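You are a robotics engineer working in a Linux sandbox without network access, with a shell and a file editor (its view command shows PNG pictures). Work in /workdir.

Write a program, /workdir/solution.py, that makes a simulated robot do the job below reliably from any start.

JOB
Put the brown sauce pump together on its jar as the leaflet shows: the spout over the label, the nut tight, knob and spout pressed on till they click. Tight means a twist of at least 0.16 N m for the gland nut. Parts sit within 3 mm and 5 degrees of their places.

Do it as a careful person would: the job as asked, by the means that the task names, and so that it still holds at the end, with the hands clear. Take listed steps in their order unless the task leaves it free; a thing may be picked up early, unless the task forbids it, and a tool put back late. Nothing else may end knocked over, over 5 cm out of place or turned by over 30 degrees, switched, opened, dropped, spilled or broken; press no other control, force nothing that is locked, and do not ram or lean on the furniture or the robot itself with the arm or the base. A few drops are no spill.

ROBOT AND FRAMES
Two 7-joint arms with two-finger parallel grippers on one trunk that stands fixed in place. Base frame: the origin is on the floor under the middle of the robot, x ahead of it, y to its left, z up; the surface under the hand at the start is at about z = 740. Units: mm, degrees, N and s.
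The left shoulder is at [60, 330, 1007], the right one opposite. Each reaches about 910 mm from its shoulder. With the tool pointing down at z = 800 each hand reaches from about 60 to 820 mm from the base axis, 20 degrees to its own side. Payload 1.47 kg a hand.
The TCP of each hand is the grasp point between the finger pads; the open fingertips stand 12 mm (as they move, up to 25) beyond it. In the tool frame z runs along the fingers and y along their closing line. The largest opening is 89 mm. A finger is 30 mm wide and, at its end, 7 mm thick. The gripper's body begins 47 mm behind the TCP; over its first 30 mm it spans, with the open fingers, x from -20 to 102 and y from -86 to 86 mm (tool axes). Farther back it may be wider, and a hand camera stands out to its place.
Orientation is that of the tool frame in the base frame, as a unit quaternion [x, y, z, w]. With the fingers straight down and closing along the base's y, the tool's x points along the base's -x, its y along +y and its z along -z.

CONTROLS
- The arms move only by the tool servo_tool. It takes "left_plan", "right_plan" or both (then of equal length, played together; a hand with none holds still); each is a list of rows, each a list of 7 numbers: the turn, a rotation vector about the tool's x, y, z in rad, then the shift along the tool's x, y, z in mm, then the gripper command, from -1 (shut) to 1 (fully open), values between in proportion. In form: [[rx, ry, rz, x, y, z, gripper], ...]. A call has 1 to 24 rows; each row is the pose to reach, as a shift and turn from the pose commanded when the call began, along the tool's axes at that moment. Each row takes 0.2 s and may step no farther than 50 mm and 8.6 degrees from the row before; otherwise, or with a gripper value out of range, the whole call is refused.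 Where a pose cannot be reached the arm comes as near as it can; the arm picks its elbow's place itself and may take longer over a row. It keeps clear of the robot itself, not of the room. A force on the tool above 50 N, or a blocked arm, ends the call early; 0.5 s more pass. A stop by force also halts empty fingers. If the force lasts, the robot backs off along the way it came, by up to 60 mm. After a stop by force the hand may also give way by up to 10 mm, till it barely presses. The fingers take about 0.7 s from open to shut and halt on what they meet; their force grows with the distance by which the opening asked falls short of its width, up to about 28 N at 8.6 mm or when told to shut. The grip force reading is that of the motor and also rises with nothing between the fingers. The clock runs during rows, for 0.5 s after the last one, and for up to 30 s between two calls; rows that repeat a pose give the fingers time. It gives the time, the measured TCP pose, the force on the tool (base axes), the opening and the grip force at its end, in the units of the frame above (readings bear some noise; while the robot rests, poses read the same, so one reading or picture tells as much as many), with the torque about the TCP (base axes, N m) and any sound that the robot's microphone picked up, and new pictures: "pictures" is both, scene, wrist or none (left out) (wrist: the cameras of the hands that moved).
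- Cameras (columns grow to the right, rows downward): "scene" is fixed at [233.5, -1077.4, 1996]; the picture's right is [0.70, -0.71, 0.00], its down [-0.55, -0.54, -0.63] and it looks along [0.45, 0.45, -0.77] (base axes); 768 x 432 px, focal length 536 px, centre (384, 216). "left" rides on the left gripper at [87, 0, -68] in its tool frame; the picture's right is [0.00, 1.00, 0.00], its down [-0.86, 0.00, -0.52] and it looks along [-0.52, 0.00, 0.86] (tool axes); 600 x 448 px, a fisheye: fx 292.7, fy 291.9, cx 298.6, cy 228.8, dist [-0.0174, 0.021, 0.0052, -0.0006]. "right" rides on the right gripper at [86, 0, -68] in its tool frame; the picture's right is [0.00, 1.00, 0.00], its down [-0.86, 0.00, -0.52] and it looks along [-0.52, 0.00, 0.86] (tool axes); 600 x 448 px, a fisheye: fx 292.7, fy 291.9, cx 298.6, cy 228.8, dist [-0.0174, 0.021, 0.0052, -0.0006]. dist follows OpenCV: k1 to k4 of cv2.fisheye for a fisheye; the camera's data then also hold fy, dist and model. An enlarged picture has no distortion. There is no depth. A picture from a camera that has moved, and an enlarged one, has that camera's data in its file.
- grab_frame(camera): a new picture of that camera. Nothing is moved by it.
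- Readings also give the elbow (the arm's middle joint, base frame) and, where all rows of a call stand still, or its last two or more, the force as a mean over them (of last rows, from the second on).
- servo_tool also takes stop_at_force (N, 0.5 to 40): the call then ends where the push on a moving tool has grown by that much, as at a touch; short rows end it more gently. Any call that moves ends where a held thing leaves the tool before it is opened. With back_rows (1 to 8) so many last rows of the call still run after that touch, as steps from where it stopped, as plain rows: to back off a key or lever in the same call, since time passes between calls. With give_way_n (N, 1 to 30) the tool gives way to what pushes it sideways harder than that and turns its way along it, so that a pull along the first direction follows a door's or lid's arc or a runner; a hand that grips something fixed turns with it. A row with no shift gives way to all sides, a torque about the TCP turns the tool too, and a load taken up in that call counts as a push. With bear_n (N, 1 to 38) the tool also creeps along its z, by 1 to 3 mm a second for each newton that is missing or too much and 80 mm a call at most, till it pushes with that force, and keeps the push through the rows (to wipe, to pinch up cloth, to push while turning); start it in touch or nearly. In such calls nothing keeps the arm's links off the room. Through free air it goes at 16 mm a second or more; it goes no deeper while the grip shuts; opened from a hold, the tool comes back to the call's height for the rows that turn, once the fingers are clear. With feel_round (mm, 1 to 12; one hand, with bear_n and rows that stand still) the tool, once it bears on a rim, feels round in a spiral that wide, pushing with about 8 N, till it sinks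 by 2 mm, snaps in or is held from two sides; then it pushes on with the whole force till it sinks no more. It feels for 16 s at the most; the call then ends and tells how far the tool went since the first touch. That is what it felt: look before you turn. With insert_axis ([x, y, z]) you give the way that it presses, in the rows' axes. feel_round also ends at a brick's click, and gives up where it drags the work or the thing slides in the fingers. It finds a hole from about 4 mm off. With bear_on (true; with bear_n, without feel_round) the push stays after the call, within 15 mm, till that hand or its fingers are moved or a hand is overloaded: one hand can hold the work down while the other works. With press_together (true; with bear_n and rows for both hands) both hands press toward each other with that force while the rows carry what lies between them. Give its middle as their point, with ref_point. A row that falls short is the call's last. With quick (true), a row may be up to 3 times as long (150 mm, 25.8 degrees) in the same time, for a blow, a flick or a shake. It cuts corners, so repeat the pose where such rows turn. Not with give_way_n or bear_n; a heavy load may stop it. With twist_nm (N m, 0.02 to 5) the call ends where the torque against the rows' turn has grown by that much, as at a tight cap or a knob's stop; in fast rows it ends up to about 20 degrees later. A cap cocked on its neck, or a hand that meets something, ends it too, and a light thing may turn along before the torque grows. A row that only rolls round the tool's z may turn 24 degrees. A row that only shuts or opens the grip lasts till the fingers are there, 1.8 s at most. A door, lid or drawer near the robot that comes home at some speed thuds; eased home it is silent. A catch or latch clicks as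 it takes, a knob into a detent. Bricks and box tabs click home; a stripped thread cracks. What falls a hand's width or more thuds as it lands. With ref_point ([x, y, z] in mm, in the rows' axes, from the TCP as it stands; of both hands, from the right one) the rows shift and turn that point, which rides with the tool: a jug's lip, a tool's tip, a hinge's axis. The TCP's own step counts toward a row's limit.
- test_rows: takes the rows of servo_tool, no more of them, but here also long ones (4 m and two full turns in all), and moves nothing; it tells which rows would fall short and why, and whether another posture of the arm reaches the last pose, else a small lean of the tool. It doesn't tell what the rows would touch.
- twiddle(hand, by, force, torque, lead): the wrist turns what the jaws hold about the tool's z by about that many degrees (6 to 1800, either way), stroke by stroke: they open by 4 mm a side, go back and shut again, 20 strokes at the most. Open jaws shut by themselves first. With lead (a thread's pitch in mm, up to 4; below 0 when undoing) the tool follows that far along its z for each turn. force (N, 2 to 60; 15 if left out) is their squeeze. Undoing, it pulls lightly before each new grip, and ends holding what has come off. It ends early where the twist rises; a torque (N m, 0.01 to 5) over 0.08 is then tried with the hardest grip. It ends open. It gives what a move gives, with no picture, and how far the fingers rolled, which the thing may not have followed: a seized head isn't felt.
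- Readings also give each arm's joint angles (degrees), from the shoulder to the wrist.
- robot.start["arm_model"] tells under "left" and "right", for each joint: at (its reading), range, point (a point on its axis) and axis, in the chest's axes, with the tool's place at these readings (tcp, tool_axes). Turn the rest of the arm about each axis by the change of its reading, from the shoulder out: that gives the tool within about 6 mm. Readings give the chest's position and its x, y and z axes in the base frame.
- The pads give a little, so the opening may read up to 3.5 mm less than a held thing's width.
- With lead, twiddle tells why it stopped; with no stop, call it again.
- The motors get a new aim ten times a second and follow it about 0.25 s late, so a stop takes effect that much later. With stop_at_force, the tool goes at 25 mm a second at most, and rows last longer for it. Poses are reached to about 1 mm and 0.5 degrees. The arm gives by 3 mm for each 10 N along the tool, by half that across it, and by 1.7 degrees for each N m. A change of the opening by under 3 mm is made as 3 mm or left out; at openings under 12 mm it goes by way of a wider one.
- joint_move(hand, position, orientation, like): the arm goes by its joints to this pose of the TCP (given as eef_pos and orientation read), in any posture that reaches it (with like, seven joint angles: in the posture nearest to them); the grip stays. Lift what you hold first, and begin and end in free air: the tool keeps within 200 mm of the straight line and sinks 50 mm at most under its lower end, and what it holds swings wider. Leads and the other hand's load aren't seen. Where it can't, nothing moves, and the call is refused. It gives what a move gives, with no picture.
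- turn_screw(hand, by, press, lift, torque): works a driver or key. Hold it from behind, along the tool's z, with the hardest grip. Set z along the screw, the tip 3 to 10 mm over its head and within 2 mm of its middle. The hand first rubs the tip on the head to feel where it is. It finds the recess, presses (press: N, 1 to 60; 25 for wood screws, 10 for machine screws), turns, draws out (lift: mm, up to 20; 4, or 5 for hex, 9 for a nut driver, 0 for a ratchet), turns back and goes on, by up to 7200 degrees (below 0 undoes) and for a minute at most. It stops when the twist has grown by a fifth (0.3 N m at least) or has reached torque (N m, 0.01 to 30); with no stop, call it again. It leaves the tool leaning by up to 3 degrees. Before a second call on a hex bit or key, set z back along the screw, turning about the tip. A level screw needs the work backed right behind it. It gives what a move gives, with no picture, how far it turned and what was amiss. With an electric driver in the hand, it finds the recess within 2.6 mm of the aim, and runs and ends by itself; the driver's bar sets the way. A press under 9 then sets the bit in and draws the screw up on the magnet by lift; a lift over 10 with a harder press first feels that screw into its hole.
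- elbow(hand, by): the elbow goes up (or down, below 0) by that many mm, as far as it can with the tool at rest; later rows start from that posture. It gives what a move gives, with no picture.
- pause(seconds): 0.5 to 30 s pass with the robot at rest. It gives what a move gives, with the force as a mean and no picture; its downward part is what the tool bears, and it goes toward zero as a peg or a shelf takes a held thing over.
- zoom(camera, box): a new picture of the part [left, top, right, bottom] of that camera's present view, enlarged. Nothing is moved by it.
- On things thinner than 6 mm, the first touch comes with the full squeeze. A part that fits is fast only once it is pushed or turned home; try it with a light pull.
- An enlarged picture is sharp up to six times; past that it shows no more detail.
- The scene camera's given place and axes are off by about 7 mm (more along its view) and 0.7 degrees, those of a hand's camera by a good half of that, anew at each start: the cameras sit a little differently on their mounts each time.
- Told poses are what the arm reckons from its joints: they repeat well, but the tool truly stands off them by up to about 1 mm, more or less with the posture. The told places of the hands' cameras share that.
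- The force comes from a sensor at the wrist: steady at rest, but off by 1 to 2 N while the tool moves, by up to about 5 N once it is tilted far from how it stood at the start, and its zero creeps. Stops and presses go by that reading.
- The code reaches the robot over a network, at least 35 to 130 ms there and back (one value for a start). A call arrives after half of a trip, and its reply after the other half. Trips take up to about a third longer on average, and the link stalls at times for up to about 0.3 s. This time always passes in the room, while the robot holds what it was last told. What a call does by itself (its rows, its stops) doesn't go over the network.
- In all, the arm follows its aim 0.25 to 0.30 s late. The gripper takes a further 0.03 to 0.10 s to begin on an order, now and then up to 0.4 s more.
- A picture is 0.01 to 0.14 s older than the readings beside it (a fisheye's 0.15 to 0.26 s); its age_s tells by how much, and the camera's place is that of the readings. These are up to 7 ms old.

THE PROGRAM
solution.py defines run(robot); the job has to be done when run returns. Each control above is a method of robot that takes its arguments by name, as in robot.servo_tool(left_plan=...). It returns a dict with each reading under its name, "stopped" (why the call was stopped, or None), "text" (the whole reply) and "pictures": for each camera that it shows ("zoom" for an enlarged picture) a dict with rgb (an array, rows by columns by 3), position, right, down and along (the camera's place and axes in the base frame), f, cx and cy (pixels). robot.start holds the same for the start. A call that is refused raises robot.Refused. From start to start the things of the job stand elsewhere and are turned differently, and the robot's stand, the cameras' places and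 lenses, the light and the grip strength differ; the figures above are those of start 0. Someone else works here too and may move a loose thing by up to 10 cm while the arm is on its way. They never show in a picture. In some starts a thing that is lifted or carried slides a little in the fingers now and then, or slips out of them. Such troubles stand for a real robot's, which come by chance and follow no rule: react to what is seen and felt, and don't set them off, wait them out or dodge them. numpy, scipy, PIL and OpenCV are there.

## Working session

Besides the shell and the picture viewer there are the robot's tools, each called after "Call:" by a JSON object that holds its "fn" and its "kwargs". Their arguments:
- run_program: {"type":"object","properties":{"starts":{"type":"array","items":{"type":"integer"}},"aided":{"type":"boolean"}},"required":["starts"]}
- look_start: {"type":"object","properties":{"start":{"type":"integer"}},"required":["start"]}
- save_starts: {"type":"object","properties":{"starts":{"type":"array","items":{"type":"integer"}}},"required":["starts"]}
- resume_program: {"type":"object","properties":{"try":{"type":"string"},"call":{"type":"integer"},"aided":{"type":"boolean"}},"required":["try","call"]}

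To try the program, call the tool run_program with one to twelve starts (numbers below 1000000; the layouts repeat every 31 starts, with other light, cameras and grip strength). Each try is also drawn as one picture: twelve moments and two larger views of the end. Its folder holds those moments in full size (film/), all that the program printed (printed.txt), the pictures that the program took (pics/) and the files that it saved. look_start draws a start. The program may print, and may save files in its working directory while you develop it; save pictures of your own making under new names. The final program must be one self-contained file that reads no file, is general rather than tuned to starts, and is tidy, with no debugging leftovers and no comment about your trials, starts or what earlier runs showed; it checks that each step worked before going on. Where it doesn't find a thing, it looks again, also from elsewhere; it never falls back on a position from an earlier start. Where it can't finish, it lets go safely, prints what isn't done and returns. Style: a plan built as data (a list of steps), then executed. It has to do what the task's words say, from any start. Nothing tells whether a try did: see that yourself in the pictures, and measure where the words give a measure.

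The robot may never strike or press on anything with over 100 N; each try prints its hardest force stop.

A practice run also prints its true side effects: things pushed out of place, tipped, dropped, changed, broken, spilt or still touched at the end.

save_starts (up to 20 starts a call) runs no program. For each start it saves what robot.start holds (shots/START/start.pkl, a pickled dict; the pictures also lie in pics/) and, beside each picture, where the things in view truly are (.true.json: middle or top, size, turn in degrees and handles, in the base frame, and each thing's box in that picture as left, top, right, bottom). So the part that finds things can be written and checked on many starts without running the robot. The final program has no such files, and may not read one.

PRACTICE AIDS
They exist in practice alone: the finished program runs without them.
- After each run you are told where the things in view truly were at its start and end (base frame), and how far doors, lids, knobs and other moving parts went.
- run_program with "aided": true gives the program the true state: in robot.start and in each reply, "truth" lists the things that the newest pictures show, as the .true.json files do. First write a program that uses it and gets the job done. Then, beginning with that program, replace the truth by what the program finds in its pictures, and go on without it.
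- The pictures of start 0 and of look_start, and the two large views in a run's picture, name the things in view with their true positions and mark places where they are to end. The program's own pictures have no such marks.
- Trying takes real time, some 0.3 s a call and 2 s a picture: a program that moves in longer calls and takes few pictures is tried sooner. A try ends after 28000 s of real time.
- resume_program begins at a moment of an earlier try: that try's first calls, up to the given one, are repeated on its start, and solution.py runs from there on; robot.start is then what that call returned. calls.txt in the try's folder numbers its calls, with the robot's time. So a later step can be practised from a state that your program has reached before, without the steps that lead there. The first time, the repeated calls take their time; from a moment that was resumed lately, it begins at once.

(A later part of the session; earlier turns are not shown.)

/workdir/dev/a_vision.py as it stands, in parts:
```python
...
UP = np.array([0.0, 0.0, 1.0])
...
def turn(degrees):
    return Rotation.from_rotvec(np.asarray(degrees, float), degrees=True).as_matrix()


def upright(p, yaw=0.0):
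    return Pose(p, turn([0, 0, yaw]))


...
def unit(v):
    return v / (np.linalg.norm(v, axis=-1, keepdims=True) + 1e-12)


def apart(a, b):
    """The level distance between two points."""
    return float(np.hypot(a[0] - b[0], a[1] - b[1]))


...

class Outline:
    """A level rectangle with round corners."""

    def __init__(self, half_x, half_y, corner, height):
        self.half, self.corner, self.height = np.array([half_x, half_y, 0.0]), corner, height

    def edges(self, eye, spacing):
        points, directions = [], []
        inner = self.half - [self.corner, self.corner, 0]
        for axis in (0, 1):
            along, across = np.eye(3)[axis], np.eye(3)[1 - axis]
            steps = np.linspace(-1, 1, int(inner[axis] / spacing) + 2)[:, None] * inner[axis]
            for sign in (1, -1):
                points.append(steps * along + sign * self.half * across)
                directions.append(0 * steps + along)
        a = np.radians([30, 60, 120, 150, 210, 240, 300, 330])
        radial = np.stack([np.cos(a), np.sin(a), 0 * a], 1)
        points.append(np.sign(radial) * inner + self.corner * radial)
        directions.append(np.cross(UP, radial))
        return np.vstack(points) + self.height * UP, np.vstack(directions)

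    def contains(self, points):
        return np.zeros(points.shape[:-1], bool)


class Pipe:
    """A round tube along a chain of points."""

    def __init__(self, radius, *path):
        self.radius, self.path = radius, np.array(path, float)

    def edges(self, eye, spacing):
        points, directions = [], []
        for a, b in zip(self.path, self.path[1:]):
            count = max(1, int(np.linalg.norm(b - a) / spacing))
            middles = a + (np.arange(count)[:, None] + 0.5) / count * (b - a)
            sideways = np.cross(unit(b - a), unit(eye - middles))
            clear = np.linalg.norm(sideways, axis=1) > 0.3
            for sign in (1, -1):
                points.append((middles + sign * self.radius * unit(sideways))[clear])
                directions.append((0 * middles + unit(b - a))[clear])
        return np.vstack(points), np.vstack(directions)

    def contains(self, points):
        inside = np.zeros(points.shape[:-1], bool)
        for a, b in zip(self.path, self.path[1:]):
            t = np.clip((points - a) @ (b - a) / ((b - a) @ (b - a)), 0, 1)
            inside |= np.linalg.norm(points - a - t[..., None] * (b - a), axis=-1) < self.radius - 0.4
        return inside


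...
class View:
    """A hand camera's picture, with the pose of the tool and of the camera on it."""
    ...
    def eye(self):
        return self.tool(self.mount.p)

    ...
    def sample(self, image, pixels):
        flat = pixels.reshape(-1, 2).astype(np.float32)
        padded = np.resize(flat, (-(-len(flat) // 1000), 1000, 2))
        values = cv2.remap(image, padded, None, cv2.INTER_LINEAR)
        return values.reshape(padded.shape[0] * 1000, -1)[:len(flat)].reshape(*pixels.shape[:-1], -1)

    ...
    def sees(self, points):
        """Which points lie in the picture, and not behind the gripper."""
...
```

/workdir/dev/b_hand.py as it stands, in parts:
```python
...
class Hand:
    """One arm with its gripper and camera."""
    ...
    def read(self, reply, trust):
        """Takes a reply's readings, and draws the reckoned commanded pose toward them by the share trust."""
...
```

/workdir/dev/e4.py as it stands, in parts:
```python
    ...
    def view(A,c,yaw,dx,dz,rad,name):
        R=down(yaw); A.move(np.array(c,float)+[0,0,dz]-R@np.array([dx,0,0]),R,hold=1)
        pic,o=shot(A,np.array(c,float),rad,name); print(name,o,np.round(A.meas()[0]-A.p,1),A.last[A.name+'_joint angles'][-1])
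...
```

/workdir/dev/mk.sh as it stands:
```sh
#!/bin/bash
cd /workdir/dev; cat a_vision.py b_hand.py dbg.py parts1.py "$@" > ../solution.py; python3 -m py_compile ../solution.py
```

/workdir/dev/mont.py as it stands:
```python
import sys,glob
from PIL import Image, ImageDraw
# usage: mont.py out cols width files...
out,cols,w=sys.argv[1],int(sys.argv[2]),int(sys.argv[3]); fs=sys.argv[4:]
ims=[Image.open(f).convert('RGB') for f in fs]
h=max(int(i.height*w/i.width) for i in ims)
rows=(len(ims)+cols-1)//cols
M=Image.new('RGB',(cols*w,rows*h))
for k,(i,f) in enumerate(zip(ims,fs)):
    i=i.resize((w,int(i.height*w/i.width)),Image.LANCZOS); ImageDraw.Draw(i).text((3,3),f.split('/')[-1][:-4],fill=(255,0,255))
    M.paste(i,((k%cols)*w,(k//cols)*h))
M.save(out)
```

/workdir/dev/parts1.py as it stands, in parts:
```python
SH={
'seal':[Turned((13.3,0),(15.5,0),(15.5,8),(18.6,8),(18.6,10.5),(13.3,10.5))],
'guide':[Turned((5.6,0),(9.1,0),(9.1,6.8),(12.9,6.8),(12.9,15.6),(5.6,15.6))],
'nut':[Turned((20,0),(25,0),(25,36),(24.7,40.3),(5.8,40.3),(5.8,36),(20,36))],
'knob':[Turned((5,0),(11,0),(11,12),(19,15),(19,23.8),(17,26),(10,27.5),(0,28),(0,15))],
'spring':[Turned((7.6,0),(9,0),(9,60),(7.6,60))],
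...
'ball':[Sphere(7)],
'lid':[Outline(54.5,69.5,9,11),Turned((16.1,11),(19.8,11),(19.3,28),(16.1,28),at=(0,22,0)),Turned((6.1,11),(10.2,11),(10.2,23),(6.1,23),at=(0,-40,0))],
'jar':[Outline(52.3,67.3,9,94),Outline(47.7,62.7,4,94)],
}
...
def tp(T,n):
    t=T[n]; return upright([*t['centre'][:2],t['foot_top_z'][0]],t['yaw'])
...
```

Call:
{"fn": "run_program", "kwargs": {"starts": [0], "aided": true}}

```text
start 0: the program ran to its end; ended at 106 s after 84 calls; force stops 0; side effects: none; picture: runs/009_start0/film.png
truly, at the start (base frame, mm): brown sauce jar middle [571.0, 136.0, 787.0], turned 135.0 degrees; sauce pump lid middle [647.0, 371.0, 774.0], turned -92.0 degrees; barrel seal middle [467.0, -86.0, 765.0], turned -76.0 degrees; pump barrel middle [448.0, 404.0, 797.0], turned 165.0 degrees; valve ball middle [511.0, 345.0, 774.0], turned -92.0 degrees; pump spring middle [594.0, -183.0, 790.0], turned -76.0 degrees; pump plunger middle [682.0, -162.0, 795.0], turned -76.0 degrees; rod guide middle [484.0, -154.0, 768.0], turned -76.0 degrees; gland nut middle [545.0, -87.0, 780.0], turned -76.0 degrees; plunger knob middle [505.0, -219.0, 774.0], turned -76.0 degrees; pump spout middle [630.0, -61.0, 784.0], turned -76.0 degrees; blue peg board middle [581.0, -130.0, 761.0], turned -76.0 degrees; blue drying board middle [602.0, 392.0, 754.0], turned -92.0 degrees
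truly, at the end (base frame, mm): brown sauce jar middle [351.0, 64.0, 787.0], turned -89.0 degrees; sauce pump lid middle [351.0, 60.0, 845.0], turned -90.0 degrees; barrel seal middle [469.0, -84.0, 765.0], turned -76.0 degrees; pump barrel middle [448.0, 404.0, 797.0], turned 165.0 degrees; valve ball middle [511.0, 345.0, 774.0], turned -92.0 degrees; pump spring middle [595.0, -183.0, 790.0], turned -76.0 degrees; pump plunger middle [682.0, -161.0, 795.0], turned -76.0 degrees; rod guide middle [485.0, -153.0, 768.0], turned -76.0 degrees; gland nut middle [546.0, -87.0, 780.0], turned -76.0 degrees; plunger knob middle [506.0, -218.0, 774.0], turned -76.0 degrees; pump spout middle [631.0, -61.0, 784.0], turned -76.0 degrees; blue drying board middle [602.0, 392.0, 754.0], turned -92.0 degrees; blue peg board middle [582.0, -129.0, 761.0], turned -76.0 degrees
740.  ] yaw 135.3 tilt 0.0 sup 0.59 n 300 d [0.03 0.57 0.  ]
[26] jar: p [350.2 111.5 841.2] F [ 2.4  0.9 -4.2] T [0.07 0.04 0.19] w 5.2 27.3 | None []
   fit lid pick [646.84 370.99 760.  ] yaw -91.9 tilt 0.0 sup 0.78 n 480 d [-0.16 -0.01  0.  ]
[41] grip lid: p [668.3 370.6 798.2] F [-0.3  0.1  0.1] T [-0.01 -0.13  0.01] w 40.0 28.5 | None []
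[44] lifted: p [668.2 370.1 958.9] F [-0.1  0.  -2.1] T [-0.01 -0.07  0.01] w 40.0 28.2 | None []
   fit lid held [646.72 370.21 921.85] yaw -91.7 tilt 0.4 sup 0.58 n 422 d [-0.53 -0.37  0.71]
   fit jar  [350.76  60.19 740.  ] yaw -90.0 tilt 0.0 sup 0.48 n 165 d [0.76 0.19 0.  ]
[58] over: p [372.8  61.3 875.4] F [-0.3  0.1 -1.7] T [-0.01 -0.08  0.01] w 40.0 27.4 | None []
[60] lid down: p [372.8  60.3 869.7] F [-0.3  0.  -1.4] T [-0.01 -0.09  0.01] w 40.0 28.1 | stopped in row 6 (left hand): the force on the tool changed by as much as was asked; the commanded pose now lies on the row's line, as far along as the tool got ["stopped in row 6 (left hand): the force on the tool changed by as much as was asked; the commanded pose now lies on the row's line, as far along as the tool got"]
goal [372.87896276  60.67295554 864.40538621]
   fit lid  [351.33  58.75 831.83] yaw -90.1 tilt 5.0 sup 0.74 n 479 d [ 0.57 -1.44  4.83]
   fit seal pick [467.8  -86.59 760.  ] yaw -76.0 tilt 0.0 sup 1.00 n 200 d [ 0.8  -0.59  0.  ]
[80] grip seal: p [468.1 -87.9 795.2] F [-1.9 -3.2 12.9] T [-0.08  0.14 -0.01] w 0.0 22.3 | None []
[83] lifted: p [466.8 -88.3 959.9] F [ 0.2  0.4 -0.7] T [-0.07  0.02  0.  ] w 0.0 19.7 | None []
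   fit lid R [351.03  58.56 831.83] yaw -89.6 tilt 5.0 sup 0.72 n 420 d [-0.3  -0.19  0.  ]
[95] over: p [374.   59.5 897. ] F [0.2 0.4 0. ] T [-0.08  0.03  0.  ] w 0.0 20.5 | None []
[97] seal down: p [372.7  60.  888.4] F [0.4 0.3 0.2] T [-0.07  0.07  0.01] w 0.0 20.7 | None []
goal [373.17028639  59.81235937 887.03913443]
[99] open: p [372.7  60.  888.6] F [0.2 0.4 0.2] T [-0.07  0.04  0.01] w 22.0 0.0 | None []
[100] open: p [372.7  60.  888.6] F [0.3 0.4 0.1] T [-0.07  0.05  0.01] w 28.1 0.2 | None []
[101] open: p [372.7  60.  888.6] F [0.1 0.3 0.3] T [-0.06  0.02  0.01] w 34.0 0.1 | None []
[102] open: p [372.7  60.  888.6] F [0.2 0.4 0.3] T [-0.07  0.03  0.01] w 44.8 0.1 | None []
   fit seal  [372.53  60.71 847.81] yaw 0.0 tilt 3.7 sup 0.54 n 210 d [-0.33 -0.42 -4.02]
{'name': 'barrel seal', 'centre': [469.0, -84.0, 765.0], 'size': [37.0, 37.0, 11.0], 'yaw': -76.0, 'tilt': 0, 'foot_top_z': [760.0, 771.0]}
```

```bash
cd /workdir/dev; python3 - <<'EOF'
s=open('a_vision.py').read()
a=s.index('class Outline:'); b=s.index('class Pipe:')
s=s[:a]+'''class Block:
    """An upright box with round corners; with a wall's thickness, an open one."""

    def __init__(self, half_x, half_y, corner, foot, top, wall=0.0):
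        self.core = np.array([half_x - corner, half_y - corner, 0.0])
        self.corner, self.foot, self.top, self.wall = corner, foot, top, wall

    def edges(self, eye, spacing):
        bases, outward = [], []
        for along, across in (np.eye(3)[[0, 1]], np.eye(3)[[1, 0]]):
            steps = np.linspace(-1, 1, int(self.core @ along / spacing) + 2)[:, None] * self.core * along
            for sign in (1, -1):
                bases.append(steps + sign * self.core * across)
                outward.append(0 * steps + sign * across)
        a = np.radians([30, 60, 120, 150, 210, 240, 300, 330])
        outward.append(np.stack([np.cos(a), np.sin(a), 0 * a], 1))
        bases.append(np.sign(outward[-1]) * self.core)
        bases, outward = np.vstack(bases), np.vstack(outward)
        rim, directions = bases + self.corner * outward, np.cross(UP, outward)
        facing = (unit(eye - rim) * outward).sum(1) > 0.15
        points = [rim + self.top * UP, rim[facing] + self.foot * UP]
        if self.wall:
            points.append(rim - self.wall * outward + self.top * UP)
        return np.vstack(points), np.vstack([directions, directions[facing], directions][:len(points)])

    def outside(self, points):
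        """How far points lie outside the box, seen from above."""
        return np.linalg.norm(np.maximum(np.abs(points[..., :2]) - self.core[:2], 0), axis=-1) - self.corner

    def contains(self, points):
        return (self.outside(points) < -0.4) & (points[..., 2] > self.foot) & (points[..., 2] < self.top - 0.4)


'''+s[b:]
s+='''

def spot_outline(shapes, level, view, foot, centre, radius, yaws=(0.0,), count=4):
    """The likeliest upright poses near a centre, by the thing's edges at one level above its foot."""
    points, directions = (np.vstack(v) for v in zip(*(shape.edges(1e5 * UP, 0.5) for shape in shapes)))
    at_level = np.abs(points[:, 2] - level) < 0.1
    points, directions = points[at_level], directions[at_level]
    extent = np.linalg.norm(points[:, :2], axis=1).max()
    cell = float(np.clip(extent / 40, 0.7, 2.0))
    pad = int(extent / cell) + 4
    steps = np.arange(-int(radius / cell) - pad, int(radius / cell) + pad + 1) * cell
    x, y = np.meshgrid(centre[0] + steps, centre[1] + steps)
    plane = np.stack([x, y, np.full(x.shape, foot + level)], -1)
    pixels = view.pixels(plane).astype(np.float32)
    shrink = np.linalg.norm(pixels[len(x) // 2, len(x) // 2] - pixels[len(x) // 2, len(x) // 2 + 1])
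    picture = cv2.GaussianBlur(np.sqrt(view.rgb.astype(np.float32) + 6), (0, 0), max(0.4 * shrink, 0.4))
    flat = cv2.GaussianBlur(cv2.remap(picture, pixels, None, cv2.INTER_LINEAR), (0, 0), 0.8)
    visible = cv2.resize(view.sees(plane[::3, ::3]).astype(np.uint8), x.shape, interpolation=cv2.INTER_NEAREST)
    visible = cv2.erode(visible, np.ones((5, 5), np.uint8)).astype(np.float32)
    if not visible.any():
        return []
    gx, gy = (cv2.Sobel(flat, cv2.CV_32F, dx, 1 - dx) for dx in (1, 0))
    power = (gx * gx + gy * gy).sum(2)
    gain = visible / (power + max(40 * float(np.percentile(power[visible > 0], 40)), 2.0))
    field = np.dstack([(gy * gy - gx * gx).sum(2) * gain, -2 * (gx * gy).sum(2) * gain])
    scores = []
    for yaw in yaws:
        columns, rows = (np.round(points @ turn([0, 0, yaw]).T / cell).astype(int) + pad).T[:2]
        double = 2 * (np.arctan2(directions[:, 1], directions[:, 0]) + np.radians(yaw))
        stencil = np.zeros((2 * pad + 1, 2 * pad + 1, 2), np.float32)
        stencil[rows, columns] = np.stack([np.cos(double), np.sin(double)], 1)
        drawn = np.linalg.norm(stencil, axis=2)
        seen = cv2.matchTemplate(visible, drawn, cv2.TM_CCORR)
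        scores.append(cv2.matchTemplate(field, stencil, cv2.TM_CCORR) / np.maximum(seen, 0.8 * drawn.sum()))
    best, which = np.max(scores, 0), np.argmax(scores, 0)
    poses = []
    for _ in range(count):
        row, column = np.unravel_index(best.argmax(), best.shape)
        if best[row, column] < 0.15:
            break
        poses.append(upright([x[row + pad, column + pad], y[row + pad, column + pad], foot], yaws[which[row, column]]))
        poses[-1].score = best[row, column]
        cv2.circle(best, (int(column), int(row)), int(max(extent / 4, 4) / cell), -1, -1)
    return poses
'''
open('a_vision.py','w').write(s)
s=open('parts1.py').read()
s=s.replace("Outline(54.5,69.5,9,11)","Block(54.5,69.5,9,8.3,11)").replace("[Outline(52.3,67.3,9,94),Outline(47.7,62.7,4,94)]","[Block(52.3,67.3,9,1,94,4.6)],\n'board':[Block(110,140,9,0,20)]")
open('parts1.py','w').write(s)
EOF
cat > t1.py <<'EOF'
import json,time,sys
exec(open('a_vision.py').read()); exec(open('b_hand.py').read()); exec(open('dbg.py').read()); exec(open('parts1.py').read())
class Rb: pass
LV={'seal':10.5,'guide':15.6,'nut':40.3,'knob':23.8,'barrel':115,'jar':94,'lid':11,'board':20}
for s in range(0,20,2):
    rb=Rb(); rb.start=pickle.load(open(f'../shots/{s}/start.pkl','rb')); T={}
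    for c in('scene','left','right'):
        for t in json.load(open(f'../shots/{s}/pics/000_{c}.true.json'))['things']: T[t['name'].replace('blue peg board','peg').replace('blue drying board','dry').split()[-1]]=t
    out=[]
    for hn,ns in(('right',['peg','seal','guide','nut','knob']),('left',['dry','jar','lid','barrel'])):
        h=Hand(rb,hn); v=View(h.lens,h.pose,h.mount,h.width)
        for n in ns:
            if n not in T: continue
            k='board' if n in('peg','dry') else n; p=tp(T,n); t0=time.time()
            cs=spot_outline(SH[k],LV[k],v,p.p[2],[560,200*h.side],350,np.arange(0,180,2 if k=='board' else 3) if k in('board','jar','lid') else (0,),5)
            d=[apart(c.p,p.p) for c in cs]; i=int(np.argmin(d)) if d else -1
            ok=d and d[i]<12
            out.append(f"{n}:"+(f"#{i} {cs[i].score:.2f}/{max([c.score for j,c in enumerate(cs) if j!=i]+[0]):.2f}" if ok else f"MISS {cs[0].score if cs else 0:.2f}"))
            if s==0: print(n,time.time()-t0,d[i])
    print(s,' '.join(out),np.round(h.pose.yaw))
EOF
python3 t1.py
```

```text
peg 1.751157522201538 3.605551275463989
seal 0.30040884017944336 1.3038404810405428
guide 0.273862361907959 4.338202392696754
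nut 0.27025413513183594 4.384062043356617
knob 0.2943103313446045 0.31622776601684693
dry 1.6886851787567139 6.324555320336759
jar 0.6883735656738281 7.280109889280518
lid 0.7085778713226318 5.0990195135927845
barrel 0.2891542911529541 5.882176467941105
0 peg:#0 0.69/0.38 seal:#2 0.61/0.83 guide:#0 0.93/0.64 nut:#0 0.73/0.31 knob:#2 0.64/0.81 dry:#0 0.60/0.51 jar:#0 0.43/0.38 lid:#0 0.42/0.36 barrel:#4 0.60/0.83 -0.0
2 peg:#0 0.62/0.34 seal:#4 0.58/0.86 guide:#0 0.93/0.71 nut:#0 0.75/0.35 knob:#1 0.75/0.85 dry:#0 0.63/0.37 jar:#0 0.47/0.42 lid:#3 0.36/0.42 barrel:#1 0.77/0.78 -0.0
4 peg:#0 0.64/0.36 seal:#1 0.66/0.84 guide:#0 0.92/0.70 nut:#0 0.72/0.30 knob:#2 0.62/0.81 dry:#0 0.56/0.36 jar:MISS 0.38 lid:#1 0.35/0.39 barrel:MISS 0.77 -0.0
6 peg:#0 0.72/0.40 seal:#0 0.83/0.67 guide:#0 0.93/0.67 nut:#0 0.73/0.31 knob:#1 0.82/0.83 dry:#1 0.56/0.61 jar:#0 0.51/0.37 lid:#1 0.40/0.45 barrel:#3 0.65/0.74 -0.0
8 peg:#0 0.70/0.37 seal:#4 0.56/0.91 guide:#0 0.96/0.66 nut:#0 0.79/0.40 knob:#2 0.63/0.87 dry:#0 0.70/0.39 jar:#0 0.47/0.42 lid:#0 0.49/0.38 barrel:#2 0.72/0.81 -0.0
10 seal:#1 0.69/0.79 guide:MISS 0.93 nut:MISS 0.77 knob:MISS 0.81 jar:#0 0.43/0.41 lid:#1 0.41/0.47 barrel:#2 0.67/0.78 -0.0
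12 peg:#0 0.74/0.46 seal:#2 0.71/0.83 guide:#4 0.55/0.94 nut:#0 0.79/0.35 knob:#1 0.81/0.86 dry:#1 0.58/0.59 jar:#0 0.39/0.36 lid:MISS 0.45 barrel:#1 0.74/0.83 -0.0
14 peg:#0 0.71/0.38 seal:#0 0.82/0.70 guide:#0 0.93/0.67 nut:#0 0.73/0.30 knob:#2 0.61/0.85 jar:#0 0.41/0.38 lid:#1 0.39/0.41 barrel:#3 0.67/0.77 -0.0
16 peg:#0 0.66/0.36 seal:#0 0.78/0.58 guide:#0 0.92/0.66 nut:#0 0.68/0.34 knob:#0 0.77/0.74 dry:#0 0.66/0.54 jar:#0 0.48/0.39 lid:#0 0.49/0.42 barrel:#2 0.72/0.84 -0.0
18 peg:#0 0.56/0.41 seal:#0 0.86/0.72 guide:#0 0.93/0.67 nut:#0 0.75/0.44 knob:#2 0.72/0.88 dry:#0 0.63/0.50 jar:MISS 0.37 lid:#0 0.49/0.43 barrel:#3 0.68/0.90 -0.0
```

```bash
cd /workdir/dev; cat > t2.py <<'EOF'
import json,time,sys
exec(open('a_vision.py').read()); exec(open('b_hand.py').read()); exec(open('dbg.py').read()); exec(open('parts1.py').read())
class Rb: pass
LV={'seal':10.5,'guide':15.6,'nut':40.3,'knob':23.8,'barrel':115,'jar':94,'lid':11,'board':20}
ring=lambda r,z:np.array([[r*np.cos(a),r*np.sin(a),z] for a in np.arange(0,6.28,0.3)])
PT={'seal':ring(16,10.5),'guide':ring(9.3,15.6),'nut':ring(15,40),'knob':ring(13,26),'barrel':ring(5,115),'jar':ring(35,94),'lid':ring(40,11),'board':ring(100,20)}
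C={}
def feat(c): l=np.log(c+4.); return np.array([l.mean(),l[0]-l[1],l[2]-l[1]])
for s in range(20):
    rb=Rb(); rb.start=pickle.load(open(f'../shots/{s}/start.pkl','rb')); T={}
    for c in('scene','left','right'):
        for t in json.load(open(f'../shots/{s}/pics/000_{c}.true.json'))['things']: T[t['name'].replace('blue peg board','peg').replace('blue drying board','dry').split()[-1]]=t
    for hn,ns in(('right',['peg','seal','guide','nut','knob']),('left',['dry','jar','lid','barrel'])):
        h=Hand(rb,hn); v=View(h.lens,h.pose,h.mount,h.width)
        X,Y=np.meshgrid(np.arange(330,760,10),np.arange(-200,200,10)+h.pose.p[1]); P=np.stack([X,Y,0*X+740],-1).reshape(-1,3); P=P[v.sees(P)]
        c=v.sample(v.rgb,v.pixels(P)).astype(float); c=c[(c[:,0]>1.5*c[:,2])&(c[:,0]>60)]; wood=feat(np.median(c,0)); C.setdefault('wood',[]).append(np.r_[wood,wood*0])
        for n in ns:
            if n not in T: continue
            k='board' if n in('peg','dry') else n; p=tp(T,n)
            cs=spot_outline(SH[k],LV[k],v,p.p[2],p.p,10,[p.yaw],1)
            if not cs: continue
            P=cs[0](PT[k]); P=P[v.sees(P)]
            if len(P)<8: continue
            f=feat(np.median(v.sample(v.rgb,v.pixels(P)),0)); C.setdefault(k,[]).append(np.r_[f,f-wood])
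np.set_printoptions(precision=2,suppress=True,linewidth=200)
for k,v in C.items():
    v=np.array(v); print(k,len(v),'med',np.median(v,0),'min',v.min(0),'max',v.max(0))
EOF
python3 t2.py; python3 mont.py ../pics/a.png 4 400 ../shots/{1,4,10,12,14,18,19,5}/pics/000_left.png
```

```text
wood 40 med [ 4.83  0.27 -0.52  0.    0.    0.  ] min [ 4.65  0.2  -0.61  0.    0.   -0.  ] max [ 5.03  0.37 -0.41  0.    0.   -0.  ]
board 30 med [ 4.74 -0.24  0.12 -0.12 -0.51  0.65] min [ 4.49 -0.31  0.05 -0.23 -0.54  0.61] max [ 4.94 -0.12  0.21  0.07 -0.46  0.68]
seal 20 med [ 4.67  0.77 -0.17 -0.17  0.49  0.36] min [ 3.95  0.6  -0.27 -0.83  0.32  0.27] max [ 4.88  0.87 -0.08 -0.03  0.56  0.44]
guide 20 med [ 5.46  0.03 -0.11  0.61 -0.26  0.4 ] min [ 4.89 -0.02 -0.19  0.11 -0.31  0.36] max [ 5.55  0.12 -0.01  0.76 -0.21  0.48]
nut 20 med [ 4.02  0.05 -0.1  -0.82 -0.22  0.42] min [ 3.68 -0.04 -0.21 -1.1  -0.28  0.38] max [ 4.2   0.15 -0.02 -0.67 -0.18  0.51]
knob 20 med [ 4.27  0.52 -0.43 -0.54  0.22  0.1 ] min [ 3.94  0.41 -0.58 -0.85  0.2   0.04] max [ 4.6   0.61 -0.35 -0.34  0.27  0.16]
jar 18 med [ 5.09  0.08 -0.24  0.26 -0.18  0.27] min [ 5.03  0.03 -0.3   0.12 -0.22  0.23] max [ 5.28  0.12 -0.16  0.45 -0.15  0.29]
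lid 18 med [ 5.01  0.03 -0.11  0.14 -0.22  0.38] min [ 4.67 -0.01 -0.17 -0.18 -0.26  0.35] max [ 5.35  0.07 -0.04  0.65 -0.19  0.45]
barrel 20 med [ 2.95  0.07 -0.16 -1.9  -0.19  0.37] min [ 2.53 -0.05 -0.38 -2.16 -0.31  0.22] max [ 3.35  0.15  0.   -1.48 -0.12  0.45]
```

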